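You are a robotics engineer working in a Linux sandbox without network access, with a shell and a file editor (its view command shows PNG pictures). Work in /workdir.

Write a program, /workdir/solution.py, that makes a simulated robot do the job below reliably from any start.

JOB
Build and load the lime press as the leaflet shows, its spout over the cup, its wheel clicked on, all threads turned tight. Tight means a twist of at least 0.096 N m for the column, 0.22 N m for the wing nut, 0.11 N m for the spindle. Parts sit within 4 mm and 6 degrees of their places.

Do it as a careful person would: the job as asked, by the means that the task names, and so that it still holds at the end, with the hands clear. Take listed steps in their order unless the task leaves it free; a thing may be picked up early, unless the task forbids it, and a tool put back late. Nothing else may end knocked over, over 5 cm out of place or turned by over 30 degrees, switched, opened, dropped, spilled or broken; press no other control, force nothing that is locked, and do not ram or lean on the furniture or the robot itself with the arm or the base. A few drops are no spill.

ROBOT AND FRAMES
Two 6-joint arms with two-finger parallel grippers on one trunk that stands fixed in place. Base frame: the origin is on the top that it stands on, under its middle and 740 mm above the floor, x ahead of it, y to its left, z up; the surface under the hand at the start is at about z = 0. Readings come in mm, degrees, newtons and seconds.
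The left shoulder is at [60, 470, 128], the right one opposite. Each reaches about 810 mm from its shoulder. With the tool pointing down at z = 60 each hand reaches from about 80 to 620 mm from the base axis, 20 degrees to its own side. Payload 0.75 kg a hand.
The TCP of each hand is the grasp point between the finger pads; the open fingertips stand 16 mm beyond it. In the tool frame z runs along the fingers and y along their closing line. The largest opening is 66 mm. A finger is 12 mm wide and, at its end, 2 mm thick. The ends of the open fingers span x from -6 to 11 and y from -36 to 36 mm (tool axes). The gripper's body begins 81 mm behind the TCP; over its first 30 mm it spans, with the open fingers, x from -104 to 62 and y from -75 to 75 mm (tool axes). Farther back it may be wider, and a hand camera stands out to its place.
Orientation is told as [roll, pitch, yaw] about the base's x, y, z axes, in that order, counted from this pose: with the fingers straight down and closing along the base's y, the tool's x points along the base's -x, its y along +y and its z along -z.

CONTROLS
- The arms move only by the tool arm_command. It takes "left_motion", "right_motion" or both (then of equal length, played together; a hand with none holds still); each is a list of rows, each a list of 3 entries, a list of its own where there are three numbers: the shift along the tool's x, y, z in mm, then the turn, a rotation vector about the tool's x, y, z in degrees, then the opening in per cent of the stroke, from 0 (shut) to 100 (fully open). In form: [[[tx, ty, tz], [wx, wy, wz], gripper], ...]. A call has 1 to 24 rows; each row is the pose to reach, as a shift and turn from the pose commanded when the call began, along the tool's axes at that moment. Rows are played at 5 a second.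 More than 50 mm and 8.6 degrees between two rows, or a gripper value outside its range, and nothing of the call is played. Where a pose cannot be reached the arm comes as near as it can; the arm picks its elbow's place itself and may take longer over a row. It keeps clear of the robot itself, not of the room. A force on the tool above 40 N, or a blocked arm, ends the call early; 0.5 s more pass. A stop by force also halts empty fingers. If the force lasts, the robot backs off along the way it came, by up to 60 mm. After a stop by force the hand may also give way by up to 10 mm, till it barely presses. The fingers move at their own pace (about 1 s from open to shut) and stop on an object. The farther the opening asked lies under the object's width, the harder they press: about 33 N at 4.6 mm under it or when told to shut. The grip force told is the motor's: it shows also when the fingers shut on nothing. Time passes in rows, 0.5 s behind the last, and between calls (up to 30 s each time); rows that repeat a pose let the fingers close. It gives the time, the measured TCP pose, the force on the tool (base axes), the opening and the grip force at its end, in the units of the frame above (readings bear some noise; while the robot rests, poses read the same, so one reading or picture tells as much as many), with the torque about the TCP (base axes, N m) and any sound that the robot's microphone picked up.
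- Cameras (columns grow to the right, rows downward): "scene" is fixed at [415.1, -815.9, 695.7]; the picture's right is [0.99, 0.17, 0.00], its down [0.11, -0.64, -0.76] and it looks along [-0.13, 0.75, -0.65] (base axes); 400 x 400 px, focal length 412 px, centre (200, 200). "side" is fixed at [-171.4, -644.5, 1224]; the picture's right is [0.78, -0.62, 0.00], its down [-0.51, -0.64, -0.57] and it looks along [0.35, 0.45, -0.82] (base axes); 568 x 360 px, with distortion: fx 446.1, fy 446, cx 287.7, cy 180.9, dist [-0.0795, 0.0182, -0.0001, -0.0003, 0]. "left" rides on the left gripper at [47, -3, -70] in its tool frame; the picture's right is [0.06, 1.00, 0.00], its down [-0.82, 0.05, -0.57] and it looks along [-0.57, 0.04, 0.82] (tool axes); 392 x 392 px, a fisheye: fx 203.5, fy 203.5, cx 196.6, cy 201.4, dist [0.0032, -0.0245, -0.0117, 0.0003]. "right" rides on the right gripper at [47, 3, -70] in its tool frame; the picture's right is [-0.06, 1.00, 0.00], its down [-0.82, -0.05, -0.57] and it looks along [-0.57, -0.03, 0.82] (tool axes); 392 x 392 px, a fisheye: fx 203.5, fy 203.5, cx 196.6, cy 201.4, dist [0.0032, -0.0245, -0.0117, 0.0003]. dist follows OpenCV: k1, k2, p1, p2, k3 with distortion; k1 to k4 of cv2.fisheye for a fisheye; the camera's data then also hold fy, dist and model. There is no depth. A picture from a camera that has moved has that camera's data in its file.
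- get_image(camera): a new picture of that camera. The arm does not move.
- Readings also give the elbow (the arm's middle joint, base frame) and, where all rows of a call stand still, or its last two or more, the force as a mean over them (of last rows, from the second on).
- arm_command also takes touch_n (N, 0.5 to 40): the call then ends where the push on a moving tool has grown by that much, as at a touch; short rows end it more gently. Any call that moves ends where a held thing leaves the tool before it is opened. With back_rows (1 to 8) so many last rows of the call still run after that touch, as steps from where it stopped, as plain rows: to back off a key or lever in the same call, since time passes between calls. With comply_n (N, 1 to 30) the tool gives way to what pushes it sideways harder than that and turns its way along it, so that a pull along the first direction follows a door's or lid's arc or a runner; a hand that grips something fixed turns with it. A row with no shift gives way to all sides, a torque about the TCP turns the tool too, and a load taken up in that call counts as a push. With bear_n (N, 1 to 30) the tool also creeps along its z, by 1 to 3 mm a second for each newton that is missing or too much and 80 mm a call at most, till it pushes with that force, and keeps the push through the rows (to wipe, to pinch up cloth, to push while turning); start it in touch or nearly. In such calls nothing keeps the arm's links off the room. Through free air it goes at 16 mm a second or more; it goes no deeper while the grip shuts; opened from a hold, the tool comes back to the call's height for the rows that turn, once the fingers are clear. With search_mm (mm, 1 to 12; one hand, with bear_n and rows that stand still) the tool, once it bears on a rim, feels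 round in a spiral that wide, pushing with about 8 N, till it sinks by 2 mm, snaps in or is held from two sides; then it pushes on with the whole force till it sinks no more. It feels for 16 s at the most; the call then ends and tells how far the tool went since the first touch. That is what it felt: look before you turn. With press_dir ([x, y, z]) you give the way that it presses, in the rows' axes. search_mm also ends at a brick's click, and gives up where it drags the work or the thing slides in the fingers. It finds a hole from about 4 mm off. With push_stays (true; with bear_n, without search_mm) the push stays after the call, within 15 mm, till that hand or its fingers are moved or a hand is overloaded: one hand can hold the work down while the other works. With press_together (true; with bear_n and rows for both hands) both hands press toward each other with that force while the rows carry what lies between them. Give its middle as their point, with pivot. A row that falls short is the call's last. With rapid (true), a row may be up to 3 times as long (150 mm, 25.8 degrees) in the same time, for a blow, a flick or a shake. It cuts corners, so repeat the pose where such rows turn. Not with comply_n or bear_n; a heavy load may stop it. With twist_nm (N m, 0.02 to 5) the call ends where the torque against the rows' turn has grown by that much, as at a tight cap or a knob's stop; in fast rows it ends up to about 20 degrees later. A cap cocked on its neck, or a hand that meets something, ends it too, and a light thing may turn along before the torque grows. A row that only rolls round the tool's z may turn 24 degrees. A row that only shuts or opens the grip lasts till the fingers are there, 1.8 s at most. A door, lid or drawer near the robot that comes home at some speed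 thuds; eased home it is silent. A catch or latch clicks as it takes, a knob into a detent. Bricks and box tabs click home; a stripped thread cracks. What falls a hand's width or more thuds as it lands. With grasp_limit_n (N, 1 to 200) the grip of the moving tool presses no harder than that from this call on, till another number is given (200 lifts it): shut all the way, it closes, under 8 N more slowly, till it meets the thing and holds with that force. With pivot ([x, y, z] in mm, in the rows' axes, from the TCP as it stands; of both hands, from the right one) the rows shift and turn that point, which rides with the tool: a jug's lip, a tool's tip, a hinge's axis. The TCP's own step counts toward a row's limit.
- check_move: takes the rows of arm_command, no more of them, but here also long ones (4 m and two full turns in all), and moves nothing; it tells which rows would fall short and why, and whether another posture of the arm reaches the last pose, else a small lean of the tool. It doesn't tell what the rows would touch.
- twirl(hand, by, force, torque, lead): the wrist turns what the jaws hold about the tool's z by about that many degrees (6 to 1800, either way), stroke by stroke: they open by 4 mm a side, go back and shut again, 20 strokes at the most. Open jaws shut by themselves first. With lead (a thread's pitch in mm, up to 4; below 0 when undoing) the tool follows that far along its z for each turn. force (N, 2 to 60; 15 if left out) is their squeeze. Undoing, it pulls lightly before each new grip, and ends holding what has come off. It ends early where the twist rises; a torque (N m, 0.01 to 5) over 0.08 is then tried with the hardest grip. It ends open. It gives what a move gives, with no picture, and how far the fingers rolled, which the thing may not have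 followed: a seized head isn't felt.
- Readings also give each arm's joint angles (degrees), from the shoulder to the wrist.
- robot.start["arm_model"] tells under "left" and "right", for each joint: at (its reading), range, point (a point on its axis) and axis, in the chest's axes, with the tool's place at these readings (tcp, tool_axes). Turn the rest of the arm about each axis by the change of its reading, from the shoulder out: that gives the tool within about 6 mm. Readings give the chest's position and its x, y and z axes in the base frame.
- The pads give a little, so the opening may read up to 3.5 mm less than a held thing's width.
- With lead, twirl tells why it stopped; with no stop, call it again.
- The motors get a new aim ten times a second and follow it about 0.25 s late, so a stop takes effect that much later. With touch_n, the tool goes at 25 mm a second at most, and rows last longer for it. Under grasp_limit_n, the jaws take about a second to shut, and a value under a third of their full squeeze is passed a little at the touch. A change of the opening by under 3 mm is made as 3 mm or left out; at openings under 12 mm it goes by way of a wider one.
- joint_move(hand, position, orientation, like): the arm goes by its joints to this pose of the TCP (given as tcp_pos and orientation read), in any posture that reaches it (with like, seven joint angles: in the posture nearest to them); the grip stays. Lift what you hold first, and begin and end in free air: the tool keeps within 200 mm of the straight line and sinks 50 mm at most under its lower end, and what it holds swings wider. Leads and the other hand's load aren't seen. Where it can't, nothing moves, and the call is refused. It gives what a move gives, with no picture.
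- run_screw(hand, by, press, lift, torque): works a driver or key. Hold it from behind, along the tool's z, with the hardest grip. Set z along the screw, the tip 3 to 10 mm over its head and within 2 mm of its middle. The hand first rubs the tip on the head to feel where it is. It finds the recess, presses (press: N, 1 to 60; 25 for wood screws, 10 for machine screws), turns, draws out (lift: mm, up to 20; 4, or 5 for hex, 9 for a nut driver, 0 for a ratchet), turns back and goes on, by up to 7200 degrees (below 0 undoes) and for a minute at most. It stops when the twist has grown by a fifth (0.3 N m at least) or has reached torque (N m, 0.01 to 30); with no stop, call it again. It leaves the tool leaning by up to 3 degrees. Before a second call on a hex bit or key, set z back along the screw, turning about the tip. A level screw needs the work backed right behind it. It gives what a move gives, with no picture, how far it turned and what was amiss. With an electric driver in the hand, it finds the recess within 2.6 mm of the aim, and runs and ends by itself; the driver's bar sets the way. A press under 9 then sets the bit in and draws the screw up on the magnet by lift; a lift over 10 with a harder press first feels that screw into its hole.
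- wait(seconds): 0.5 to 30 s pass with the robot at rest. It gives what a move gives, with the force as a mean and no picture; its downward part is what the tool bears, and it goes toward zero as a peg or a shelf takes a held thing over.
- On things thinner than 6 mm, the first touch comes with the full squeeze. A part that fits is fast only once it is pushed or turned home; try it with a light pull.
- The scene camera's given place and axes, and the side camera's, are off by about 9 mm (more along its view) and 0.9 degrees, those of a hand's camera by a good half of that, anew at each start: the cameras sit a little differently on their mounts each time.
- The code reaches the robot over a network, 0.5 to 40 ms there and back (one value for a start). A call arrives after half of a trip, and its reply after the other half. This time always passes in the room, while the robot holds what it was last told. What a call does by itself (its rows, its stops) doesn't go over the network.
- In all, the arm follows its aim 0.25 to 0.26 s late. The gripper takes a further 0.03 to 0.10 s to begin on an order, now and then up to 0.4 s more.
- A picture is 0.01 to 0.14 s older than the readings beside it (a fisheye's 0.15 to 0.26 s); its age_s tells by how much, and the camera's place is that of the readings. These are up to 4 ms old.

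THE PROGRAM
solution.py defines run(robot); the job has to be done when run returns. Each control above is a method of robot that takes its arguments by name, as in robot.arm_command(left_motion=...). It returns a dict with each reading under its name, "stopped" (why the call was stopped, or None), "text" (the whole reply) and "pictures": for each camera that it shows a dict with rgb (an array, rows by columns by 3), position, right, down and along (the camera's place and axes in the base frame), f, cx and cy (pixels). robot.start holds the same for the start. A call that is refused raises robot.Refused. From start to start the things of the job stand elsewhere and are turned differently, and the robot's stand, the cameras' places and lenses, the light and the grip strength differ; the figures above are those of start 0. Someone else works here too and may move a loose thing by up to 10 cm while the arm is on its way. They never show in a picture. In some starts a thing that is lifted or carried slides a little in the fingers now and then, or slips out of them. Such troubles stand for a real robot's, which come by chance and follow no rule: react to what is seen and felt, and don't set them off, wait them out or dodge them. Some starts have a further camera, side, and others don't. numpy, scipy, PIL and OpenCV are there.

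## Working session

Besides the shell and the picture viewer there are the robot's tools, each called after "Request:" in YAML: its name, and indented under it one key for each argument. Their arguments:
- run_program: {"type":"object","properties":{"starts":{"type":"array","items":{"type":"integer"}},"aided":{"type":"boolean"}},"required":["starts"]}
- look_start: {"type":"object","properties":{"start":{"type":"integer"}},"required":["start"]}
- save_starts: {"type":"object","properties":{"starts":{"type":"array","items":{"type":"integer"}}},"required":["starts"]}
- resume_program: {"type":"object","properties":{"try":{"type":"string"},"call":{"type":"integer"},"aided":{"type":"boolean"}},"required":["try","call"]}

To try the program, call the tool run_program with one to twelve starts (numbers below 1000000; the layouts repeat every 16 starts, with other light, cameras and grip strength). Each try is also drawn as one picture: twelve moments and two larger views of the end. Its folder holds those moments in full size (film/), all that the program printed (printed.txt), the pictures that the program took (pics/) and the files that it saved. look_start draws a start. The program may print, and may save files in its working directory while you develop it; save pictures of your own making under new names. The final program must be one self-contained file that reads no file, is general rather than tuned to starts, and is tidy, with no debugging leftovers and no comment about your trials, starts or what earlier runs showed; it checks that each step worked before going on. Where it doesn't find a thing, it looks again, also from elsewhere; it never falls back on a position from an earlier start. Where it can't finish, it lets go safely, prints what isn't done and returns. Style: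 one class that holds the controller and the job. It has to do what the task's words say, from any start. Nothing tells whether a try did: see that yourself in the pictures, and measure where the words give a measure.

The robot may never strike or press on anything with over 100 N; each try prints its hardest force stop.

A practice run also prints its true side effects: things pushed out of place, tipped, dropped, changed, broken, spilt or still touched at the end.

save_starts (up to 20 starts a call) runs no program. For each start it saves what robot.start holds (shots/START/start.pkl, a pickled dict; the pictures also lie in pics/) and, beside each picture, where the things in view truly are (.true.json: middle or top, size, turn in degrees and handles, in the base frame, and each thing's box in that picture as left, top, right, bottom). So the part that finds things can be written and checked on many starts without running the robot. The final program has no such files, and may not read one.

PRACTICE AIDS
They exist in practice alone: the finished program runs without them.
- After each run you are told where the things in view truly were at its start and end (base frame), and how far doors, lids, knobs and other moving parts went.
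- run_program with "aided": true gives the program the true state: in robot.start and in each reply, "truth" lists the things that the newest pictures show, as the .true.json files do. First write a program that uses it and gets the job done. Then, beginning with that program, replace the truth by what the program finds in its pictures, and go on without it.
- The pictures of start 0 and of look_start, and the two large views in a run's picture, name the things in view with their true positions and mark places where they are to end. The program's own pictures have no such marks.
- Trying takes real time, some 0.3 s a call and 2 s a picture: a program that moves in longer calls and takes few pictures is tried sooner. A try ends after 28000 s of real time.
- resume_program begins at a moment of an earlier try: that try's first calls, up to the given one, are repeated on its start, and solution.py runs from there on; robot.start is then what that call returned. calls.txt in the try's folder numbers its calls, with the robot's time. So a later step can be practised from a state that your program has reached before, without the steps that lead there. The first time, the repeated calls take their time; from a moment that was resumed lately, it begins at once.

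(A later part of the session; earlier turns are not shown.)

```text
truly, at the start (base frame, mm): red press base middle [356.0, 20.0, 30.0], turned -90.0 degrees; blue juice cup middle [172.0, 323.0, 18.0], turned -125.0 degrees; juice pan middle [469.0, 292.0, 24.0], turned -86.0 degrees; black drain disc middle [355.0, 367.0, 14.0], turned 9.0 degrees; steel basket middle [452.0, 204.0, 41.0], turned -89.0 degrees; lime slice middle [249.0, 366.0, 16.0], turned 170.0 degrees; lime slice middle [272.0, 189.0, 16.0], turned 131.0 degrees; wooden plunger middle [359.0, 208.0, 38.0], turned -89.0 degrees; red crossbar middle [401.0, -235.0, 31.0], turned -90.0 degrees; washer middle [336.0, -147.0, 22.0], turned -90.0 degrees; washer middle [276.0, -147.0, 22.0], turned -90.0 degrees; column middle [471.0, -150.0, 94.0], turned -90.0 degrees; wing nut middle [336.0, -215.0, 20.0], turned -90.0 degrees; column middle [471.0, -210.0, 94.0], turned -90.0 degrees; wing nut middle [198.0, -313.0, 8.0], turned 52.0 degrees; spindle middle [421.0, -89.0, 12.0], turned 89.0 degrees
truly, at the end (base frame, mm): red press base middle [356.0, 20.0, 30.0], turned -90.0 degrees; blue juice cup middle [172.0, 323.0, 18.0], turned -125.0 degrees; juice pan middle [469.0, 292.0, 24.0], turned -86.0 degrees; black drain disc middle [355.0, 367.0, 14.0], turned 9.0 degrees; steel basket middle [354.0, 267.0, 41.0], turned 167.0 degrees; lime slice middle [249.0, 366.0, 16.0], turned 170.0 degrees; lime slice middle [272.0, 189.0, 16.0], turned 131.0 degrees; wooden plunger middle [475.0, 523.0, 28.0], turned -94.0 degrees; red crossbar middle [401.0, -235.0, 31.0], turned -90.0 degrees; washer middle [336.0, -147.0, 22.0], turned -90.0 degrees; washer middle [276.0, -147.0,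 22.0], turned -90.0 degrees; column middle [471.0, -150.0, 94.0], turned -90.0 degrees; wing nut middle [336.0, -215.0, 20.0], turned -90.0 degrees; column middle [471.0, -210.0, 94.0], turned -90.0 degrees; wing nut middle [275.0, -216.0, 20.0], turned 99.0 degrees; spindle middle [421.0, -89.0, 12.0], turned 89.0 degrees
ook 0.50 0.52 [-0.2  0.1 -0.2  0.4  0.4  0.2] [ 0.3 -0.3 -0.1 -0.  -0.1  0. ]
  grasp [ 0.6  0.3  0.9 -0.  -0.3 -0.1] w 58.3 f 19.3 [-1.1, 1.7, 4.5]
PICKED basket t=359 [([352.0, 269.0, 54.0], 166.0, 180)]
  put [ 0.7 -0.3  1.4  0.   0.1 -0. ] [-2.9, 1.5, -1.4] 58.3
== mark 264 t=369 wall=476 
                                                                                                                                                                                                                                                                                                                                                                                                                                                                                                                                                                                                                                                                                                                                                                                                                                                                                                                                                                                                                                                                                                                                                                                                                                                                                                                                                                                                                                                                                                                                                                                                                                                                                                                                                                                                                                                   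                                                                                                                                                                                                                                                                                                                                                                                                                                     
end

start 15: the program ran to its end; ended at 1077 s after 661 calls; force stops 0; side effects: none; picture: runs/032_start15/film.png
truly, at the start (base frame, mm): red press base middle [356.0, 20.0, 30.0], turned -90.0 degrees; blue juice cup middle [254.0, 393.0, 28.0], turned 119.0 degrees; juice pan middle [514.0, 350.0, 22.0], turned -26.0 degrees; black drain disc middle [346.0, 347.0, 14.0], turned -90.0 degrees; steel basket middle [452.0, 230.0, 41.0], turned -91.0 degrees; lime slice middle [168.0, 306.0, 6.0], turned -152.0 degrees; lime slice middle [276.0, 198.0, 16.0], turned 130.0 degrees; wooden plunger middle [363.0, 215.0, 38.0], turned -90.0 degrees; red crossbar middle [400.0, -244.0, 31.0], turned -91.0 degrees; washer middle [338.0, -154.0, 22.0], turned -91.0 degrees; washer middle [278.0, -153.0, 22.0], turned -91.0 degrees; column middle [473.0, -161.0, 94.0], turned -91.0 degrees; wing nut middle [456.0, -370.0, 9.0], turned 154.0 degrees; column middle [471.0, -221.0, 94.0], turned -91.0 degrees; wing nut middle [276.0, -221.0, 20.0], turned -91.0 degrees; spindle middle [471.0, -265.0, 22.0], turned -29.0 degrees
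truly, at the end (base frame, mm): red press base middle [356.0, 20.0, 30.0], turned -90.0 degrees; blue juice cup middle [254.0, 393.0, 28.0], turned 119.0 degrees; juice pan middle [514.0, 350.0, 22.0], turned -26.0 degrees; black drain disc middle [346.0, 347.0, 14.0], turned -90.0 degrees; steel basket middle [303.0, 271.0, 41.0], turned -130.0 degrees; lime slice middle [168.0, 306.0, 6.0], turned -152.0 degrees; lime slice middle [276.0, 198.0, 16.0], turned 130.0 degrees; wooden plunger middle [472.0, 523.0, 28.0], turned 38.0 degrees; red crossbar middle [400.0, -244.0, 31.0], turned -91.0 degrees; washer middle [338.0, -154.0, 22.0], turned -91.0 degrees; washer middle [278.0, -153.0, 22.0], turned -91.0 degrees; column middle [473.0, -161.0, 94.0], turned -91.0 degrees; wing nut middle [327.0, -245.0, 20.0], turned 95.0 degrees; column middle [471.0, -221.0, 94.0], turned -91.0 degrees; wing nut middle [276.0, -216.0, 20.0], turned -92.0 degrees; spindle middle [476.0, -257.0, 22.0], turned 44.0 degrees
k 0.48 0.52 [-0.6  0.   0.4  0.1  0.6 -0.2] [ 0.  -0.4  0.1 -0.4  0.2  0. ]
  grasp [ 0.7 -0.  -1.1  0.1  0.1 -0.1] w 58.3 f 19.2 [1.9, -1.0, 5.3]
PICKED basket t=1068 [([303.0, 271.0, 54.0], -130.0, 180)]
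  put [ 0.1  0.5 -0.3 -0.  -0.1 -0.2] [0.5, 0.0, 6.3] 58.3
== mark 660 t=1075 wall=1518 
                                                                                                                                                                                                                                                                                                                                                                                                                                                                                                                                                                                                                                                                                                                                                                                                                                                                                                                                                                                                                                                                                                                                                                                                                                                                                                                                                                                                                                                                                                                                                                                                                                                                                                                                                                                                                                                                                                                                                                                                                                                                                                                                                                                                                                                                                        
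end
```

```bash
cd /workdir; for s in 0 1 2 4 5 6; do echo "=== $s"; awk '/^NUT/{f=1} /measure (cup|basket|plunger)/{exit} f' runs/032_start$s/printed.txt | cut -c1-170; done
```

```text
=== 0
NUT [ 388.3 -316.8   19.4] [([387.0, -327.0, 18.0], 55.0, 90), ([192.0, -387.0, 18.0], -53.0, 90)]
  measure nut [ 395.4 -323.    20.5] [0.86, -0.52, 0.05] support 0.62 colour 0.93
  nudge [0. 1. 0.] [ 395.4 -359.5   28.5] cost 186
  measure nut [ 399.7 -294.7   19.7] [0.55, -0.83, 0.03] support 0.73 colour 0.91
no hand can take the nut to its place.
  measure nut [ 398.8 -294.9   19.2] [0.48, -0.88, -0.06] support 0.61 colour 0.91
  nudge [0. 1. 0.] [ 390.4 -322.9   28.5] cost 213
  measure nut [ 409.3 -273.7   20.7] [0.03, -1.0, 0.08] support 0.57 colour 0.90
no hand can take the nut to its place.
  measure nut [ 409.2 -273.7   20.8] [0.02, -0.99, 0.1] support 0.59 colour 0.92
no hand can take the nut to its place.
  measure nut [ 409.7 -274.1   20.6] [0.01, -1.0, 0.09] support 0.54 colour 0.90
no hand can take the nut to its place.
  measure nut [ 409.2 -273.7   20.8] [0.04, -0.99, 0.1] support 0.58 colour 0.91
no hand can take the nut to its place.
  measure nut [ 409.4 -273.8   20.7] [0.03, -0.99, 0.1] support 0.58 colour 0.91
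no hand can take the nut to its place.
  measure nut [ 409.6 -273.6   20.6] [0.02, -1.0, 0.1] support 0.58 colour 0.92
no hand can take the nut to its place.
FAILED the nut cannot be fitted
== mark 153 t=244 wall=338 
NUT [ 208.2 -377.3   18. ] [([401.0, -278.0, 18.0], -3.0, 90), ([196.0, -385.0, 18.0], -52.0, 90)]
  [154 246s] right hand out of reach, approached as far as the arm can: row 7 (row 7: the arm would meet the robot's body; short by 4.0 mm and 1.0 degrees)
  measure nut [ 204.  -382.5   19.4] [-0.75, -0.66, 0.04] support 0.69 colour 0.96
  stand up at [ 293.3 -236.7   14.3] tilt 34 tool [-0.  -8.3 -5.5]
  plan nut right lean -15 w 9.6 cost 48
  last look 0.75 0.91 [ 0.1 -0.5  0.2 -0.1 -0.1 -1.9] [ 0.  -0.2  0.  -0.  -0.  -0.3]
  [169 263s] right hand out of reach, approached as far as the arm can: row 3 (row 3: the arm would meet the robot's body; short by 5.0 mm and 1.0 degrees)
  grasp [ 0.   0.9 -1.2  0.2  0.1  0.1] w 9.7 f 33.1 [0.2, -0.7, 2.9]
  put [ 2.5  0.9  0.5  0.8 -1.3 -0.2] [-3.7, -3.4, 11.7] 9.7
  measure nut [ 293.  -235.5   22.2] [-0.0, -0.0, 1.0] support 0.76 colour 0.96
  plan nut right lean 0 w 15.6 cost 3
  last look 0.77 0.83 [ 0.   0.2 -0.1 -0.1  0.  -0.1] [ 0.   0.2 -0.1 -0.   0.  -0.1]
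  grasp [ 0.4 -0.3  0.7  0.1 -0.2 -0.1] w 14.8 f 33.4 [-0.3, -0.6, 0.8]
PICKED nut t=308 [([401.0, -278.0, 18.0], -3.0, 90), ([286.0, -239.0, 33.0], 120.0, 0)]
  put [ 0.3  0.5  0.2  0.  -0.1  0. ] [-2.5, -2.2, 0.3] 14.8
== mark 208 t=319 wall=443 
=== 1
NUT [ 223.6 -393.4   10.5] [([515.0, -272.0, 9.0], 1.0, 90), ([232.0, -394.0, 11.0], 102.0, 73)]
  measure nut [ 232.7 -391.7   11.7] [0.93, 0.22, 0.3] support 0.70 colour 0.98
  stand up at [ 282.2 -283.6   11.6] tilt 12 tool [-6.9 -0.  -7.2]
  plan nut right lean 56 w 39 cost 37
  last look 0.71 0.87 [ 0.2  0.5 -0.4  0.2 -0.3  0.1] [ 0.2  0.4  0.4  0.   0.  -0. ]
  grasp [-0.1 -0.1 -0.2  0.1 -0.1  0.1] w 38.0 f 31.9 [-2.7, -0.2, -0.2]
  put [ 0.1  3.2  0.5  0.7 -0.7  0.8] [-3.6, -3.3, 17.3] 38.0
  measure nut [ 283.2 -281.5   20.8] [0.0, 0.0, 1.0] support 0.75 colour 0.88
  plan nut right lean -30 w 39 cost 16
  last look 0.76 0.83 [ 0.   0.3 -0.4 -0.4  0.1 -0.1] [-0.   0.3 -0.1 -0.   0.  -0.1]
  grasp [-0.1  0.4 -0.9  0.1  0.1  0.1] w 38.2 f 31.6 [0.5, 1.5, 3.4]
PICKED nut t=160 [([516.0, -272.0, 9.0], 0.0, 90), ([285.0, -283.0, 35.0], 167.0, 0)]
  put [ 0.3  0.3  0.6 -0.1 -0.2 -0. ] [-0.5, 0.4, 0.4] 38.2
== mark 120 t=168 wall=267 
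NUT [ 516.7 -256.8    4.7] [([516.0, -272.0, 9.0], 0.0, 90), ([284.0, -283.0, 20.0], 167.0, 0)]
  measure nut [ 515.  -268.4    7.9] [0.01, -1.0, -0.01] support 0.77 colour 0.94
no hand can take the nut to its place.
  measure nut [ 515.  -268.     7.5] [0.01, -1.0, -0.01] support 0.75 colour 0.94
no hand can take the nut to its place.
  measure nut [ 515.  -268.     7.6] [0.02, -1.0, -0.02] support 0.76 colour 0.93
no hand can take the nut to its place.
  measure nut [ 515.2 -268.     7.5] [0.03, -1.0, -0.01] support 0.74 colour 0.93
no hand can take the nut to its place.
  measure nut [ 514.9 -267.7    7.2] [0.01, -1.0, -0.03] support 0.79 colour 0.93
no hand can take the nut to its place.
  measure nut [ 515.2 -268.1    7.5] [0.01, -1.0, -0.01] support 0.82 colour 0.93
no hand can take the nut to its place.
  measure nut [ 515.  -268.1    7.5] [0.02, -1.0, -0.03] support 0.77 colour 0.94
no hand can take the nut to its place.
FAILED the nut cannot be fitted
== mark 183 t=259 wall=421 
=== 2
NUT [ 209.6 -371.    18. ] [([282.0, -267.0, 20.0], -94.0, 0), ([203.0, -371.0, 18.0], -89.0, 90)]
  measure nut [ 197.5 -371.9   20.4] [-0.99, -0.01, 0.12] support 0.57 colour 0.94
  stand up at [ 281.2 -315.1   14.3] tilt 34 tool [ 0.   8.3 -5.5]
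  plan nut right lean 0 w 9.6 cost 48
  last look 0.58 0.69 [-0.4 -0.1  0.6 -0.6 -0.5 -1.4] [-0.   0.3 -0.6 -0.1 -0.1 -0.5]
  grasp [-0.9 -0.2  0.9  0.1 -0.1 -0.2] w 9.5 f 28.1 [0.9, 0.9, -0.3]
  put [ 1.5  1.8  1.5  1.  -1.1  0.2] [-7.2, -4.6, 19.1] 9.5
  measure nut [ 284.1 -310.3   22.3] [0.0, 0.0, 1.0] support 0.80 colour 0.93
  plan nut right lean 20 w 39 cost 10
  last look 0.80 0.83 [-0.   0.1  0.3 -0.   0.1  0. ] [ 0.1  0.3 -0.   0.   0.   0. ]
  grasp [ 0.2  0.5 -0.6 -0.   0.2 -0. ] w 38.1 f 27.9 [0.6, 0.3, 3.7]
PICKED nut t=163 [([282.0, -267.0, 20.0], -94.0, 0), ([289.0, -308.0, 35.0], 173.0, 0)]
  put [ 0.1  0.1  0.1  0.1 -0.   0. ] [-0.5, -2.9, 9.7] 38.1
== mark 120 t=171 wall=275 
=== 4
NUT [ 206.4 -274.6    4.9] [([424.0, -58.0, 9.0], 23.0, 85), ([200.0, -265.0, 8.0], -157.0, 90)]
  measure nut [ 200.4 -266.6    8.2] [-0.41, 0.91, 0.01] support 0.59 colour 0.98
  stand up at [ 483.5 -395.3    5. ] tilt 40 tool [ 0.   7.7 -6.4]
  plan nut right lean 0 w 9.6 cost 62
  last look 0.59 0.63 [-0.2 -0.4  1.   0.5 -0.8 -1.5] [-0.1 -0.1  0.4  0.1 -0.1 -0.3]
  grasp [ 0.8 -0.4  1.7  0.3 -0.2 -0. ] w 9.4 f 33.0 [0.3, 1.9, 0.2]
  put [ 2.6  0.4  0.3  0.2 -1.  -0.4] [-3.5, -0.4, 14.0] 9.4
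  measure nut [ 485.  -395.1   11.6] [-0.0, -0.0, 1.0] support 0.72 colour 0.97
  plan nut right lean 46 w 39 cost 24
  last look 0.73 0.82 [ 0.5  0.2 -0.8  0.2 -0.1 -0. ] [ 0.7  0.3 -0.3 -0.   0.  -0. ]
  grasp [ 0.8 -0.5  0.1 -0.2 -0.2  0. ] w 38.2 f 32.9 [-2.3, -0.6, 1.3]
PICKED nut t=159 [([424.0, -58.0, 9.0], 23.0, 85), ([486.0, -389.0, 23.0], 137.0, 0)]
  put [ 0.8 -0.6  0.6 -0.1 -0.2  0. ] [1.4, -0.4, -2.0] 38.2
== mark 117 t=170 wall=230 
NUT [423.3 -54.    4.1] [([424.0, -58.0, 9.0], 23.0, 85), ([487.0, -389.0, 10.0], 137.0, 0)]
  measure nut [426.  -63.7  10. ] [0.41, -0.91, 0.09] support 0.69 colour 0.97
  board 0.66 [-2.2 -4.1  0.2]
  stand up at [ 260.8 -183.3   14.3] tilt 34 tool [ 0.   8.3 -5.5]
  plan nut right lean -45 w 9.6 cost 76
  last look 0.69 0.75 [ 0.1 -0.1 -0.   0.   0.2 -0.2] [-0.  -0.2  0.3  0.   0.1  0.2]
  grasp [-0.6  0.2  0.2  0.1 -0.1 -0.1] w 9.8 f 32.9 [-1.0, 0.5, 6.4]
  put [ 1.2  1.9 -0.6  0.1 -0.6  0.1] [-1.4, -2.4, 4.8] 9.8
  measure nut [ 259.3 -184.1   22. ] [-0.0, -0.0, 1.0] support 0.74 colour 0.95
  plan nut right lean 20 w 39 cost 11
  last look 0.66 0.57 [-0.   0.  -0.2  0.1 -0.1 -0.1] [-0.1  0.  -0.1  0.   0.  -0.1]
  grasp [-0.2 -0.6 -1.5 -0.3  0.   0.2] w 38.2 f 32.8 [-1.2, 0.6, 4.0]
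PICKED nut t=235 [([258.0, -181.0, 32.0], 81.0, 0), ([487.0, -389.0, 10.0], 137.0, 0)]
  put [-0.6  0.6  0.6  0.2  0.2 -0. ] [0.3, 1.0, 1.5] 38.2
== mark 162 t=243 wall=309 
=== 5
NUT [ 453.  -309.6   19.9] [([440.0, -308.0, 18.0], -87.0, 91), ([276.0, -215.0, 20.0], -90.0, 0)]
  measure nut [ 441.8 -308.5   19.3] [-1.0, -0.04, -0.05] support 0.73 colour 0.91
  stand up at [ 328.5 -315.    14. ] tilt 30 tool [ 7.  -0.  -7.1]
  plan nut right lean -75 w 39 cost 97
  last look 0.59 0.56 [ 0.3  0.2  0.1  0.1 -0.2 -0.2] [0.5 0.5 0.2 0.  0.  0.1]
  grasp [-0.3  0.3 -0.2 -0.   0.2  0.1] w 38.1 f 32.7 [-0.9, 0.2, 0.2]
  put [ 3.   0.6  0.4  0.2 -0.8  0.4] [-1.5, -2.0, 10.7] 38.1
  measure nut [ 330.1 -317.3   21.6] [0.0, -0.0, 1.0] support 0.65 colour 0.94
  plan nut right lean 38 w 39 cost 18
  last look 0.46 0.26 [-0.1  0.4 -0.6  0.1  0.   0.1] [ 0.3  1.3 -0.   0.   0.   0. ]
  grasp [ 0.4  0.4 -0.5  0.4 -0.1 -0.1] w 38.1 f 32.9 [-0.6, -1.5, 1.4]
PICKED nut t=160 [([329.0, -316.0, 36.0], 76.0, 0), ([276.0, -215.0, 20.0], -90.0, 0)]
  put [ 0.7  0.1  0.1 -0.2 -0.2 -0. ] [-1.4, -3.2, 1.5] 38.1
== mark 116 t=168 wall=234 
=== 6
NUT [ 435.3 -352.9   18.9] [([448.0, -353.0, 18.0], 77.0, 90), ([276.0, -215.0, 20.0], -90.0, 0)]
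  measure nut [ 444.3 -354.8   18. ] [0.98, -0.21, 0.04] support 0.66 colour 0.97
  stand up at [ 282.2 -283.6   11.6] tilt 12 tool [-6.9 -0.  -7.2]
  plan nut right lean 56 w 39 cost 33
  last look 0.68 0.82 [ 0.5 -0.2 -0.2  0.4  0.2 -0.5] [ 0.3 -0.1 -0.3  0.   0.  -0.1]
  grasp [-0.  -0.7 -1.   0.1 -0.1 -0.2] w 38.3 f 29.5 [3.1, 0.2, -0.7]
  put [ 1.4  0.5 -0.7  0.8 -0.1 -0.6] [-3.6, -4.1, 13.5] 38.3
  measure nut [ 284.6 -284.1   21.1] [0.0, 0.0, 1.0] support 0.77 colour 0.92
  plan nut right lean 38 w 39 cost 20
  last look 0.70 0.76 [-0.7  0.3 -0.5 -0.1 -0.2 -0. ] [-0.3  0.4 -0.2  0.  -0.   0. ]
  grasp [ 0.3  0.7 -0.  -0.2 -0.3  0.3] w 38.3 f 29.8 [-3.8, -2.0, 1.4]
PICKED nut t=159 [([287.0, -283.0, 35.0], 166.0, 0), ([276.0, -215.0, 20.0], -90.0, 0)]
  put [-0.4 -0.5  0.5 -0.  -0.1 -0.3] [-1.3, -1.7, 5.2] 38.3
== mark 116 t=167 wall=236 
```

```bash
cd /workdir; for s in 7 10 11 12 13 15; do echo "=== $s"; awk '/^NUT/{f=1} /measure (cup|basket|plunger)/{exit} f' runs/032_start$s/printed.txt | grep -v "last look\|  grasp" | cut -c1-150; done
```

```text
=== 7
NUT [ 274.  -443.8   18.1] [([333.0, -345.0, 20.0], -86.0, 0), ([272.0, -453.0, 18.0], 3.0, 90)]
  measure nut [ 273.2 -453.1   19.4] [0.04, -1.0, 0.01] support 0.71 colour 0.87
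  stand up at [ 182.6 -207.2    1.6] tilt 12 tool [-6.9 -0.  -7.2]
  plan nut right lean 56 w 39 cost 29
  put [ 0.1  2.7  0.   0.6 -0.5  0.2] [-4.0, -5.6, 19.9] 38.1
  measure nut [ 182.6 -205.7   10.8] [0.0, -0.0, 1.0] support 0.84 colour 0.95
  plan nut right lean -20 w 39 cost 13
PICKED nut t=158 [([333.0, -345.0, 20.0], -86.0, 0), ([184.0, -205.0, 25.0], 121.0, 0)]
  put [ 0.2  1.   0.8  0.2 -0.1 -0.1] [0.1, 1.1, 0.8] 38.3
== mark 118 t=166 wall=236 
=== 10
NUT [ 201.9 -451.1    8. ] [([336.0, -315.0, 20.0], -90.0, 0), ([214.0, -450.0, 8.0], 88.0, 90)]
  measure nut [ 210.6 -452.4    8.8] [1.0, -0.01, 0.01] support 0.73 colour 0.96
  stand up at [ 332.5 -370.8   11.6] tilt 12 tool [-6.9 -0.  -7.2]
  plan nut right lean 56 w 39 cost 26
  put [ 2.   0.3 -0.5  0.4 -0.8 -0.7] [-3.4, -3.4, 14.9] 38.1
  measure nut [ 334.3 -370.4   21.3] [0.0, 0.0, 1.0] support 0.72 colour 0.93
  plan nut right lean 20 w 15.6 cost 11
PICKED nut t=158 [([336.0, -315.0, 20.0], -90.0, 0), ([336.0, -368.0, 36.0], 144.0, 0)]
  put [-1.8 -0.1  0.2  0.2  0.1  0.4] [2.7, 2.0, -1.0] 14.8
== mark 123 t=169 wall=268 
=== 11
NUT [ 390.2 -361.3   18.6] [([393.0, -368.0, 18.0], -5.0, 90), ([230.0, -301.0, 8.0], -20.0, 96)]
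  measure nut [ 389.8 -370.8   17.5] [-0.1, -0.99, 0.12] support 0.71 colour 0.99
  stand up at [ 297.6 -303.7   11.6] tilt 12 tool [-6.9 -0.  -7.2]
  plan nut right lean 56 w 39 cost 30
  put [ 0.1  2.1 -0.4  0.3 -0.5  0.3] [-2.5, -2.3, 15.2] 38.1
  measure nut [ 298.5 -304.1   20.8] [0.0, 0.0, 1.0] support 0.84 colour 0.89
  plan nut right lean 38 w 39 cost 21
PICKED nut t=167 [([303.0, -304.0, 36.0], 89.0, 0), ([230.0, -301.0, 8.0], -20.0, 96)]
  put [-0.3  0.3 -0.2 -0.1 -0.3  0.1] [0.0, -0.4, 1.4] 38.1
== mark 119 t=175 wall=280 
NUT [ 230.4 -295.4    7.7] [([302.0, -302.0, 20.0], 90.0, 0), ([230.0, -301.0, 8.0], -20.0, 96)]
  measure nut [ 226.7 -303.5    9. ] [-0.3, -0.95, -0.11] support 0.69 colour 0.98
  stand up at [ 293.3 -236.7   14.3] tilt 34 tool [ 0.  -8.3 -5.5]
  plan nut right lean 0 w 9.6 cost 49
  put [ 1.9  1.6 -0.2  0.5 -1.   0.2] [-2.0, -1.1, 10.6] 9.6
  measure nut [ 293.7 -239.1   21. ] [-0.0, 0.0, 1.0] support 0.88 colour 0.93
  plan nut right lean 10 w 39 cost 5
PICKED nut t=237 [([302.0, -302.0, 20.0], 90.0, 0), ([296.0, -236.0, 35.0], 102.0, 0)]
  put [ 0.5 -0.  -0.  -0.2  0.1 -0.2] [-3.4, -3.6, 2.6] 38.1
== mark 174 t=246 wall=362 
=== 12
NUT [ 176.5 -407.7   11. ] [([325.0, -418.0, 8.0], -62.0, 95), ([173.0, -399.0, 8.0], -157.0, 96)]
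  measure nut [ 172.6 -398.4    9. ] [-0.38, 0.92, -0.04] support 0.78 colour 0.96
  stand up at [ 259.3 -232.5   14.3] tilt 34 tool [ 0.   8.3 -5.5]
  plan nut right lean -30 w 9.6 cost 55
  put [ 1.2  2.6  0.4  0.7 -0.4  0.3] [-1.9, -2.3, 14.9] 9.4
  measure nut [ 263.8 -230.8   21.1] [-0.0, 0.0, 1.0] support 0.80 colour 0.94
  plan nut right lean -20 w 15.6 cost 12
PICKED nut t=161 [([325.0, -418.0, 8.0], -62.0, 94), ([262.0, -231.0, 33.0], 71.0, 0)]
  put [-0.5  0.1  0.2 -0.1  0.  -0.1] [1.0, 0.2, 0.2] 14.8
== mark 122 t=170 wall=275 
NUT [ 334.2 -414.6    7.4] [([325.0, -418.0, 8.0], -62.0, 94), ([263.0, -231.0, 20.0], 70.0, 0)]
  measure nut [ 323.6 -419.     8.8] [-0.89, -0.46, 0.01] support 0.74 colour 0.94
  stand up at [ 282.2 -283.6   14.3] tilt 34 tool [-0.  -8.3 -5.5]
  plan nut right lean 0 w 9.6 cost 54
  put [ 1.9  1.4 -0.5  0.4 -1.  -0.2] [-3.8, -4.4, 14.6] 9.4
  measure nut [ 284.1 -283.1   21.4] [0.0, 0.0, 1.0] support 0.86 colour 0.91
  plan nut right lean 0 w 39 cost 1
PICKED nut t=233 [([284.0, -283.0, 34.0], 109.0, 0), ([263.0, -231.0, 20.0], 70.0, 0)]
  put [ 0.7  0.2  0.3  0.2 -0.1 -0.2] [-0.3, -0.4, 1.0] 38.2
== mark 177 t=241 wall=360 
=== 13
NUT [ 188.3 -310.1    8.8] [([336.0, -215.0, 20.0], -90.0, 0), ([198.0, -313.0, 8.0], 52.0, 90)]
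  measure nut [ 195.3 -316.6    8.6] [0.79, -0.62, 0.0] support 0.83 colour 0.98
  stand up at [ 272.1 -217.2   14.3] tilt 34 tool [ 0.  -8.3 -5.5]
  plan nut right lean 0 w 9.6 cost 45
  put [ 1.4  1.8  0.2  0.2 -0.7  0.4] [-0.5, -0.5, 6.8] 9.6
  measure nut [ 271.4 -217.5   22.1] [-0.0, 0.0, 1.0] support 0.82 colour 0.94
  plan nut right lean 38 w 39 cost 19
PICKED nut t=151 [([336.0, -215.0, 20.0], -90.0, 0), ([276.0, -216.0, 35.0], 99.0, 0)]
  put [-0.2 -0.9 -0.3  0.2  0.1  0.1] [-0.4, 0.0, 1.9] 38.1
== mark 117 t=158 wall=235 
=== 15
NUT [ 454.5 -376.8    5.1] [([456.0, -370.0, 9.0], 154.0, 85), ([276.0, -221.0, 20.0], -91.0, 0)]
  measure nut [ 458.7 -368.     8.2] [0.47, 0.88, 0.09] support 0.62 colour 0.99
  stand up at [ 328.1 -245.    14.7] tilt 37 tool [ 0.  8. -6.]
  plan nut right lean 0 w 9.6 cost 64
  put [ 0.9  1.7  0.2  0.4 -0.9  0.6] [-2.5, -1.6, 9.3] 9.6
  measure nut [ 328.3 -244.3   21. ] [-0.0, 0.0, 1.0] support 0.83 colour 0.95
  plan nut right lean 38 w 15.6 cost 24
PICKED nut t=162 [([327.0, -246.0, 33.0], 95.0, 0), ([276.0, -216.0, 20.0], -92.0, 0)]
  put [0.1 0.2 0.3 0.  0.1 0. ] [0.6, 1.1, 1.2] 14.8
== mark 109 t=170 wall=273 
```

```bash
cd /workdir; for s in 0 1 2 4 5 6 7 10 11 12 13 15; do echo "=== $s"; awk '/^TOPPLED/{f=1} f' runs/032_start$s/printed.txt | grep -v "last look\|  grasp\|^  put\|^ *$\|== mark\|support 0.[0-3]\|board" | cut -c1-130 | head -24; done
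```

```text
=== 0
TOPPLED plunger [([276.0, 256.0, 38.0], -40.0, 0)]
  measure plunger [279.5 259.4  38.9] [-0.0, 0.0, 1.0] support 0.80 colour 0.79
  plan plunger left lean 10 w 17.4 cost 8
PICKED plunger t=380 [([276.0, 256.0, 54.0], -40.0, 0)]
  measure basket [450.4 138.1  40.5] [0.02, 0.0, 1.0] support 0.62 colour 0.57
  plan basket left lean 10 w 58.4 cost 3
  [281 416s] left hand out of reach, approached as far as the arm can: row 3 (row 3: joint 6 at its end (1 is at the shoulder); sh
  [283 417s] left hand out of reach, approached as far as the arm can: row 1 (row 1: the arm would meet the robot's body; short by
TOPPLED basket [([305.0, 486.0, 30.0], -72.0, 90)]
  measure basket [305.2 489.8  29.6] [-0.95, -0.31, -0.01] support 0.70 colour 0.73
  stand up at [363.1 257.8  16.7] tilt 13 tool [ 8. -0. -6.]
  plan basket left lean -66 w 58.4 cost 74
  measure basket [366.8 254.7  40.5] [0.01, 0.0, 1.0] support 0.58 colour 0.86
  plan basket left lean 10 w 58.4 cost 3
PICKED basket t=482 [([363.0, 250.0, 55.0], -31.0, 0)]
end
=== 1
TOPPLED cup [([432.0, 480.0, 18.0], -35.0, 0)]
  measure cup [429.7 482.3  18.2] [0.0, -0.0, 1.0] support 0.55 colour 0.82
  plan cup left lean 0 w 43.8 cost 2
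PICKED cup t=324 [([432.0, 479.0, 31.0], -35.0, 0)]
  measure plunger [360.7 167.5  39.3] [-0.0, 0.0, 1.0] support 0.79 colour 0.78
  plan plunger left lean 20 w 17.4 cost 5
TOPPLED plunger [([198.0, 308.0, 28.0], 153.0, 0)]
  [276 394s] left hand out of reach, approached as far as the arm can: row 14 (row 14: the arm would meet the robot's body; short 
  measure plunger [174.7 325.8  56.6] [-0.0, 0.0, 1.0] support 0.66 colour 0.93
the plunger is not to be found.
  measure plunger [ 339.  -144.    33.8] [1.0, 0.01, -0.02] support 0.41 colour 0.09
the plunger is not to be found.
FAILED the plunger cannot be fitted
end
=== 2
TOPPLED plunger [([385.0, 503.0, 18.0], -96.0, 110)]
  measure plunger [347.3 107.9  36.3] [0.9, -0.24, -0.35] support 0.43 colour 0.17
  measure plunger [411.4 329.1  11.8] [0.88, -0.21, -0.43] support 0.45 colour 0.32
  measure plunger [293.4 106.1  25.2] [-0.98, -0.14, -0.14] support 0.41 colour 0.27
the plunger is not to be found.
  measure plunger [340.5 109.2  37.3] [0.92, -0.23, -0.33] support 0.46 colour 0.10
  measure plunger [ 425.6 -224.4   37.8] [0.06, -0.08, 0.99] support 0.40 colour 0.15
  measure plunger [350.   95.5  21.8] [-0.11, -0.93, -0.35] support 0.43 colour 0.25
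  measure plunger [343.1  96.3  22.8] [-0.4, -0.87, -0.3] support 0.43 colour 0.25
  measure plunger [231.4 141.1  34.5] [0.08, -0.18, 0.98] support 0.49 colour 0.00
  measure plunger [311.1  93.9  12.4] [0.9, -0.31, -0.32] support 0.60 colour 0.35
the plunger is not to be found.
FAILED the plunger cannot be fitted
  measure basket [413.  162.1  42.2] [-0.0, -0.01, 1.0] support 0.53 colour 0.79
  plan basket left lean 10 w 58.4 cost 3
TOPPLED basket [([413.0, 506.0, 42.0], -15.0, 52)]
  [636 1038s] left hand out of reach, approached as far as the arm can: row 10 (row 10: the arm would meet the robot's body; short
  measure basket [418.5 324.7  35.7] [1.0, 0.01, 0.02] support 0.43 colour 0.64
  measure basket [214.2 326.   38.9] [1.0, -0.01, 0.01] support 0.44 colour 0.30
  measure basket [398.1 342.7  55.7] [1.0, 0.04, 0.05] support 0.63 colour 0.70
the basket is not to be found.
  measure basket [414.7 329.9  42.3] [-1.0, -0.01, -0.02] support 0.47 colour 0.69
  measure basket [366.2 494.   36.3] [0.15, -0.19, 0.97] support 0.40 colour 0.13
the basket is not to be found.
=== 4
TOPPLED plunger [([236.0, 127.0, 28.0], -41.0, 0)]
  measure plunger [ 456.6 -244.2   30.9] [0.49, -0.8, -0.34] support 0.50 colour 0.52
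  measure plunger [390.2 200.8  27.5] [0.94, -0.22, -0.28] support 0.56 colour 0.11
  measure plunger [ 326.5 -308.4   22.9] [-0.03, -0.92, -0.4] support 0.46 colour 0.25
the plunger is not to be found.
the plunger is not to be found.
FAILED the plunger cannot be fitted
  measure basket [494.5 231.9  40.2] [0.0, -0.0, 1.0] support 0.50 colour 0.76
  plan basket left lean 0 w 58.4 cost 0
TOPPLED basket [([415.0, 269.0, 40.0], 75.0, 90)]
  measure basket [422.6 262.6  39.7] [-0.96, 0.28, 0.0] support 0.85 colour 0.68
  stand up at [432.4 255.   13.4] tilt 7 tool [-8.6 -0.  -5.1]
  plan basket left lean 66 w 58.4 cost 70
  measure basket [436.2 250.5  42. ] [0.01, -0.01, 1.0] support 0.46 colour 0.79
  plan basket left lean 0 w 58.4 cost 0
PICKED basket t=1119 [([429.0, 258.0, 54.0], 128.0, 0)]
end
=== 5
TOPPLED cup [([427.0, 478.0, 18.0], 123.0, 0)]
  measure cup [432.7 477.1  18.8] [-0.0, -0.0, 1.0] support 0.67 colour 0.85
  plan cup left lean 0 w 43.8 cost 1
PICKED cup t=232 [([428.0, 479.0, 33.0], 123.0, 0)]
  measure plunger [369.7 206.   38.7] [-0.01, 0.0, 1.0] support 0.79 colour 0.87
  plan plunger left lean 10 w 17.4 cost 3
TOPPLED plunger [([146.0, 161.0, 28.0], 135.0, 0)]
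  measure plunger [369.7 126.1  37.2] [0.94, 0.07, -0.35] support 0.46 colour 0.25
  measure plunger [374.9 120.5  50.2] [0.94, 0.07, -0.33] support 0.77 colour 0.24
  measure plunger [ 482.1 -298.8   28.5] [0.72, -0.59, -0.36] support 0.52 colour 0.45
  measure plunger [415.3 -31.6  35.8] [-0.17, -0.95, -0.27] support 0.44 colour 0.33
  measure plunger [153.3 162.4  32.4] [0.0, -0.0, 1.0] support 0.54 colour 0.90
  measure plunger [149.9 160.4  28.3] [-0.0, 0.0, 1.0] support 0.52 colour 0.95
  plan plunger left lean 10 w 17.4 cost 3
PICKED plunger t=628 [([146.0, 162.0, 42.0], 136.0, 1)]
end
=== 6
TOPPLED cup [([428.0, 467.0, 18.0], 152.0, 0)]
  measure cup [426.  466.3  19. ] [-0.0, -0.0, 1.0] support 0.65 colour 0.84
  plan cup left lean 0 w 43.8 cost 1
PICKED cup t=231 [([426.0, 466.0, 30.0], 152.0, 0)]
  measure plunger [365.6 205.6  38.8] [-0.01, -0.0, 1.0] support 0.83 colour 0.82
  plan plunger left lean 10 w 17.4 cost 3
  [193 268s] left hand out of reach, approached as far as the arm can: row 3 (row 3: the arm would meet the robot's body; short by
TOPPLED plunger [([153.0, 160.0, 28.0], -71.0, 0)]
the plunger is not to be found.
  measure plunger [418.5 -10.5  17.8] [0.23, -0.91, -0.34] support 0.47 colour 0.28
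  measure plunger [528.8 423.6  10.3] [0.66, -0.67, -0.34] support 0.47 colour 0.81
  measure plunger [516.  311.4  19.9] [0.2, 0.34, 0.92] support 0.40 colour 0.24
the plunger is not to be found.
FAILED the plunger cannot be fitted
end
=== 7
TOPPLED plunger [([391.0, 497.0, 18.0], -69.0, 110)]
  measure plunger [257.2 333.1   7. ] [0.93, 0.03, -0.37] support 0.41 colour 0.03
the plunger is not to be found.
  measure plunger [ 511.  -123.    19.5] [-0.86, -0.17, -0.49] support 0.47 colour 0.19
  measure plunger [507.  262.9  27. ] [-0.3, -0.19, 0.94] support 0.46 colour 0.16
the plunger is not to be found.
FAILED the plunger cannot be fitted
  measure basket [475.8 100.   41.6] [0.01, 0.01, 1.0] support 0.45 colour 0.80
  plan basket left lean 30 w 58.4 cost 10
TOPPLED basket [([309.0, 482.0, 31.0], 172.0, 0)]
  measure basket [304.1 483.   31.3] [-0.05, -0.04, 1.0] support 0.60 colour 0.22
  measure basket [304.6 481.5  31.1] [0.0, -0.03, 1.0] support 0.63 colour 0.37
  measure basket [305.8 482.5  31.7] [0.01, 0.05, 1.0] support 0.42 colour 0.05
  measure basket [305.5 483.   30.8] [-0.0, -0.0, 1.0] support 0.50 colour 0.08
  measure basket [306.  482.6  31.7] [0.01, 0.05, 1.0] support 0.43 colour 0.05
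  measure basket [305.4 482.   31.8] [0.03, 0.01, 1.0] support 0.55 colour 0.11
  measure basket [212.5 526.   59.3] [0.99, -0.1, 0.13] support 0.48 colour 0.14
  measure basket [305.  483.   31.3] [-0.01, -0.0, 1.0] support 0.46 colour 0.08
  measure basket [304.1 485.4  34.2] [0.02, -0.03, 1.0] support 0.54 colour 0.17
the basket is not to be found.
  measure basket [306.9 481.6  30.7] [0.01, -0.02, 1.0] support 0.54 colour 0.16
  measure basket [304.3 481.5  32.7] [0.02, 0.01, 1.0] support 0.52 colour 0.11
  measure basket [306.4 482.5  30.8] [0.0, -0.01, 1.0] support 0.42 colour 0.09
  measure basket [304.4 484.9  34.2] [0.02, -0.01, 1.0] support 0.49 colour 0.19
=== 10
TOPPLED plunger [([149.0, -311.0, 28.0], -83.0, 0)]
  measure plunger [370.9  63.6  10.4] [0.97, -0.16, -0.15] support 0.61 colour 0.27
  measure plunger [524.4 268.3  12.6] [0.64, -0.68, -0.36] support 0.48 colour 0.40
  measure plunger [ 147.2 -312.8   30.9] [-0.0, -0.0, 1.0] support 0.52 colour 0.74
  plan plunger right lean 0 w 17.4 cost 0
PICKED plunger t=509 [([149.0, -310.0, 44.0], -83.0, 0)]
  measure basket [478.1  84.8  41.7] [0.02, 0.01, 1.0] support 0.54 colour 0.79
  plan basket left lean 30 w 58.4 cost 9
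TOPPLED basket [([378.0, 497.0, 29.0], 109.0, 90)]
  measure basket [386.5 492.9  29.9] [-0.95, -0.32, -0.01] support 0.77 colour 0.56
  stand up at [364.1 165.9  13.4] tilt 7 tool [-8.6 -0.  -5.1]
  plan basket left lean 66 w 58.4 cost 74
  measure basket [370.2 162.5  41. ] [-0.0, -0.0, 1.0] support 0.58 colour 0.80
  plan basket left lean 30 w 58.4 cost 13
PICKED basket t=628 [([366.0, 168.0, 55.0], -67.0, 180)]
end
=== 11
TOPPLED plunger [([456.0, 532.0, 28.0], -13.0, 0)]
  measure plunger [416.9 143.   47.6] [-0.07, -0.28, 0.96] support 0.41 colour 0.44
  measure plunger [489.5 393.7  29.5] [-0.19, -0.1, 0.98] support 0.50 colour 0.03
  measure plunger [491.9 393.8  29.4] [-0.12, -0.11, 0.99] support 0.46 colour 0.02
  measure plunger [346.7 414.4  25.2] [-0.65, -0.67, -0.34] support 0.40 colour 0.49
  measure plunger [517.3 326.6  20.8] [-0.24, -0.21, 0.95] support 0.51 colour 0.59
the plunger is not to be found.
  measure plunger [497.5 398.9  13.8] [0.17, 0.92, -0.36] support 0.48 colour 0.00
the plunger is not to be found.
FAILED the plunger cannot be fitted
  measure basket [469.1 211.3  38.9] [0.01, 0.0, 1.0] support 0.63 colour 0.78
  plan basket left lean 10 w 58.4 cost 3
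  [660 1046s] left hand out of reach, approached as far as the arm can: row 4 (row 4: joint 6 at its end (1 is at the shoulder); s
TOPPLED basket [([382.0, 504.0, 30.0], -72.0, 90)]
  measure basket [381.2 501.7  29.7] [-0.96, -0.3, -0.01] support 0.69 colour 0.70
  stand up at [313.9 292.2  16.7] tilt 13 tool [ 8. -0. -6.]
  plan basket left lean -66 w 58.4 cost 69
  measure basket [321.2 293.8  40.1] [0.01, -0.01, 1.0] support 0.61 colour 0.73
  plan basket left lean 10 w 58.4 cost 3
PICKED basket t=1119 [([321.0, 298.0, 55.0], 126.0, 0)]
end
=== 12
TOPPLED plunger [([395.0, 504.0, 18.0], -89.0, 110)]
  measure plunger [278.7  94.2  12.2] [0.9, -0.29, -0.33] support 0.63 colour 0.43
  measure plunger [397.8 364.7  26.4] [0.95, 0.03, -0.31] support 0.47 colour 0.81
  measure plunger [458.6 230.4  26.4] [0.27, 0.86, -0.43] support 0.46 colour 0.37
  measure plunger [ 249.6 -147.9   12.9] [-0.81, 0.45, -0.37] support 0.46 colour 0.63
  measure plunger [285.8 393.9  10.3] [0.41, -0.82, -0.4] support 0.50 colour 0.06
  measure plunger [292.6 394.3   8.5] [0.63, -0.65, -0.42] support 0.49 colour 0.06
the plunger is not to be found.
  measure plunger [306.5 383.8  23.4] [0.49, -0.77, -0.42] support 0.46 colour 0.46
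  measure plunger [393.  338.8  29.8] [-0.26, -0.88, -0.38] support 0.42 colour 0.64
  measure plunger [467.1 273.8  22.6] [0.87, -0.28, -0.4] support 0.42 colour 0.07
the plunger is not to be found.
FAILED the plunger cannot be fitted
  measure basket [430.7 185.1  42. ] [0.0, -0.0, 1.0] support 0.53 colour 0.85
  plan basket left lean 10 w 58.4 cost 3
TOPPLED basket [([407.0, 507.0, 42.0], 85.0, 52)]
  measure basket [395.9 486.7  22.9] [0.85, 0.52, -0.01] support 0.42 colour 0.86
  measure basket [248.4 583.1  50.7] [1.0, -0.03, 0.03] support 0.54 colour 0.34
  measure basket [333.6 351.   66. ] [-0.32, -0.0, 0.95] support 0.48 colour 0.19
the basket is not to be found.
  measure basket [233.8 593.3  34.9] [-1.0, -0.01, 0.0] support 0.46 colour 0.18
  measure basket [266. 383.  31.] [0.14, 0.19, 0.97] support 0.50 colour 0.17
  measure basket [271.  382.7  50.2] [0.32, -0.94, -0.15] support 0.40 colour 0.17
  measure basket [267.9 411.3  42.9] [-0.65, 0.73, -0.2] support 0.43 colour 0.15
=== 13
TOPPLED plunger [([475.0, 524.0, 28.0], -94.0, 0)]
  measure plunger [470.8 519.8  34.5] [-0.0, 0.0, 1.0] support 0.53 colour 1.00
  measure plunger [472.  520.7  30.8] [-0.0, -0.0, 1.0] support 0.52 colour 0.92
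  plan plunger left lean 10 w 17.4 cost 3
PICKED plunger t=257 [([473.0, 523.0, 40.0], -94.0, 1)]
  measure basket [449.5 200.9  40.7] [0.0, 0.0, 1.0] support 0.45 colour 0.89
  plan basket left lean 10 w 58.4 cost 3
  [205 291s] left hand out of reach, approached as far as the arm can: row 4 (row 4: joint 6 at its end (1 is at the shoulder); sh
  [207 294s] left hand out of reach, approached as far as the arm can: row 5 (row 5: the arm would meet the robot's body; short by
TOPPLED basket [([326.0, 488.0, 30.0], -73.0, 90)]
  measure basket [322.7 485.2  30.7] [0.96, 0.29, 0.02] support 0.65 colour 0.82
  stand up at [346.7 269.2  13.4] tilt 7 tool [-8.6 -0.  -5.1]
  plan basket left lean 66 w 58.4 cost 65
  measure basket [350.4 264.2  40.6] [0.01, -0.0, 1.0] support 0.51 colour 0.80
  plan basket left lean 10 w 58.4 cost 3
PICKED basket t=359 [([352.0, 269.0, 54.0], 166.0, 180)]
end
=== 15
TOPPLED plunger [([472.0, 523.0, 28.0], 38.0, 0)]
  measure plunger [406.3 154.4  20.3] [0.96, -0.16, -0.23] support 0.63 colour 0.33
  measure plunger [533.7  16.6  15.7] [0.44, 0.83, -0.35] support 0.41 colour 0.41
  measure plunger [432.7 -73.4  11.4] [-0.95, 0.17, -0.26] support 0.48 colour 0.28
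  measure plunger [438.2 -89.3  22. ] [-0.91, 0.16, -0.38] support 0.47 colour 0.25
  measure plunger [ 538.6 -198.    36.6] [-0.58, 0.78, -0.22] support 0.49 colour 0.00
  measure plunger [ 495.2 -252.    29.6] [-0.27, -0.93, -0.27] support 0.42 colour 0.29
  measure plunger [ 491.7 -249.7   30.4] [0.3, -0.15, 0.94] support 0.43 colour 0.05
the plunger is not to be found.
  measure plunger [ 362.7 -377.2   15. ] [0.2, -0.91, -0.36] support 0.52 colour 0.10
  measure plunger [ 447.4 -142.6   25.5] [-0.0, 0.0, 1.0] support 0.74 colour 0.03
  measure plunger [ 405.9 -115.    20.3] [-0.47, 0.77, -0.43] support 0.42 colour 0.33
  measure plunger [ 450.4 -369.    24.4] [-0.27, 0.27, 0.92] support 0.51 colour 0.31
the plunger is not to be found.
FAILED the plunger cannot be fitted
  measure basket [453.1 230.9  39. ] [0.0, 0.0, 1.0] support 0.52 colour 0.87
  plan basket left lean 10 w 58.4 cost 3
TOPPLED basket [([386.0, 499.0, 30.0], -76.0, 90)]
  measure basket [386.1 501.3  29.5] [0.97, 0.25, 0.01] support 0.64 colour 0.84
  stand up at [297.5 270.7  13.4] tilt 7 tool [-7.4 -0.  -6.8]
  plan basket left lean 54 w 58.4 cost 54
  measure basket [304.1 270.   39.7] [-0.0, -0.01, 1.0] support 0.56 colour 0.86
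  plan basket left lean 10 w 58.4 cost 3
PICKED basket t=1068 [([303.0, 271.0, 54.0], -130.0, 180)]
```

```bash
cd /workdir; cat show.py; python3 show.py 032_start1 | sed -n '45,75p' | cut -c1-150; python3 show.py 032_start7 | awk '{print}' | grep -n "" | sed -n '150,175p' | cut -c1-150
```

```text
from dev import *
def overlay(L,v,kinds=None,half=100,k=2,centre=None,frames=()):
    base=nudged(L.base_guess,np.r_[v.errors[24:26],0,0,0,v.errors[26]]); eye=v.camera[:3,3]
    tool=v.camera@inverse(v.mount); A=[];B=[]
    for kind,f in list(v.parts)+list(frames):
        if f is not None and kind!=v.load and (kinds is None or kind in kinds): A.append(project(v,place(f,outline(SHAPES[kind],place(inverse(f),eye),0.02)[:,0])))
    if v.load: f=tool@v.hold; B.append(project(v,place(f,outline(SHAPES[v.load],place(inverse(f),eye),0.02)[:,0])))
    C=project(v,place(base,base_edges(place(inverse(base),eye))[::2,0]))
    pts=[np.vstack(A or [[[-99,-99]]]),np.vstack(B or [[[-99,-99]]]),C]
    return draw(v.rgb,pts,np.array(centre or (196,170)),half,k)
if __name__=='__main__':
    L=load(sys.argv[1]); a=[x for x in sys.argv[2:] if '=' not in x]; o=dict(x.split('=') for x in sys.argv[2:] if '=' in x)
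    if not a: print(' | '.join('%d %s %s %s n%d'%(i,v.arm.name[0],v.tag,v.load or '',v.n) for i,v in enumerate(L.views) if v.tag not in('survey','view_base'))); sys.exit()
    half=int(o.get('half',100)); k=int(o.get('k',2))
    ims=[overlay(L,L.views[int(i)],o['kinds'].split(',') if 'kinds' in o else None,half,k,eval(o.get('c','None'))) for i in a]
    n=int(o.get('cols',3)); ims+=[0*ims[0]]*(-len(ims)%n if len(ims)>n else 0)
    cv2.imwrite('v/s.png',np.vstack([np.hstack(ims[i:i+n]) for i in range(0,len(ims),n)]))
```

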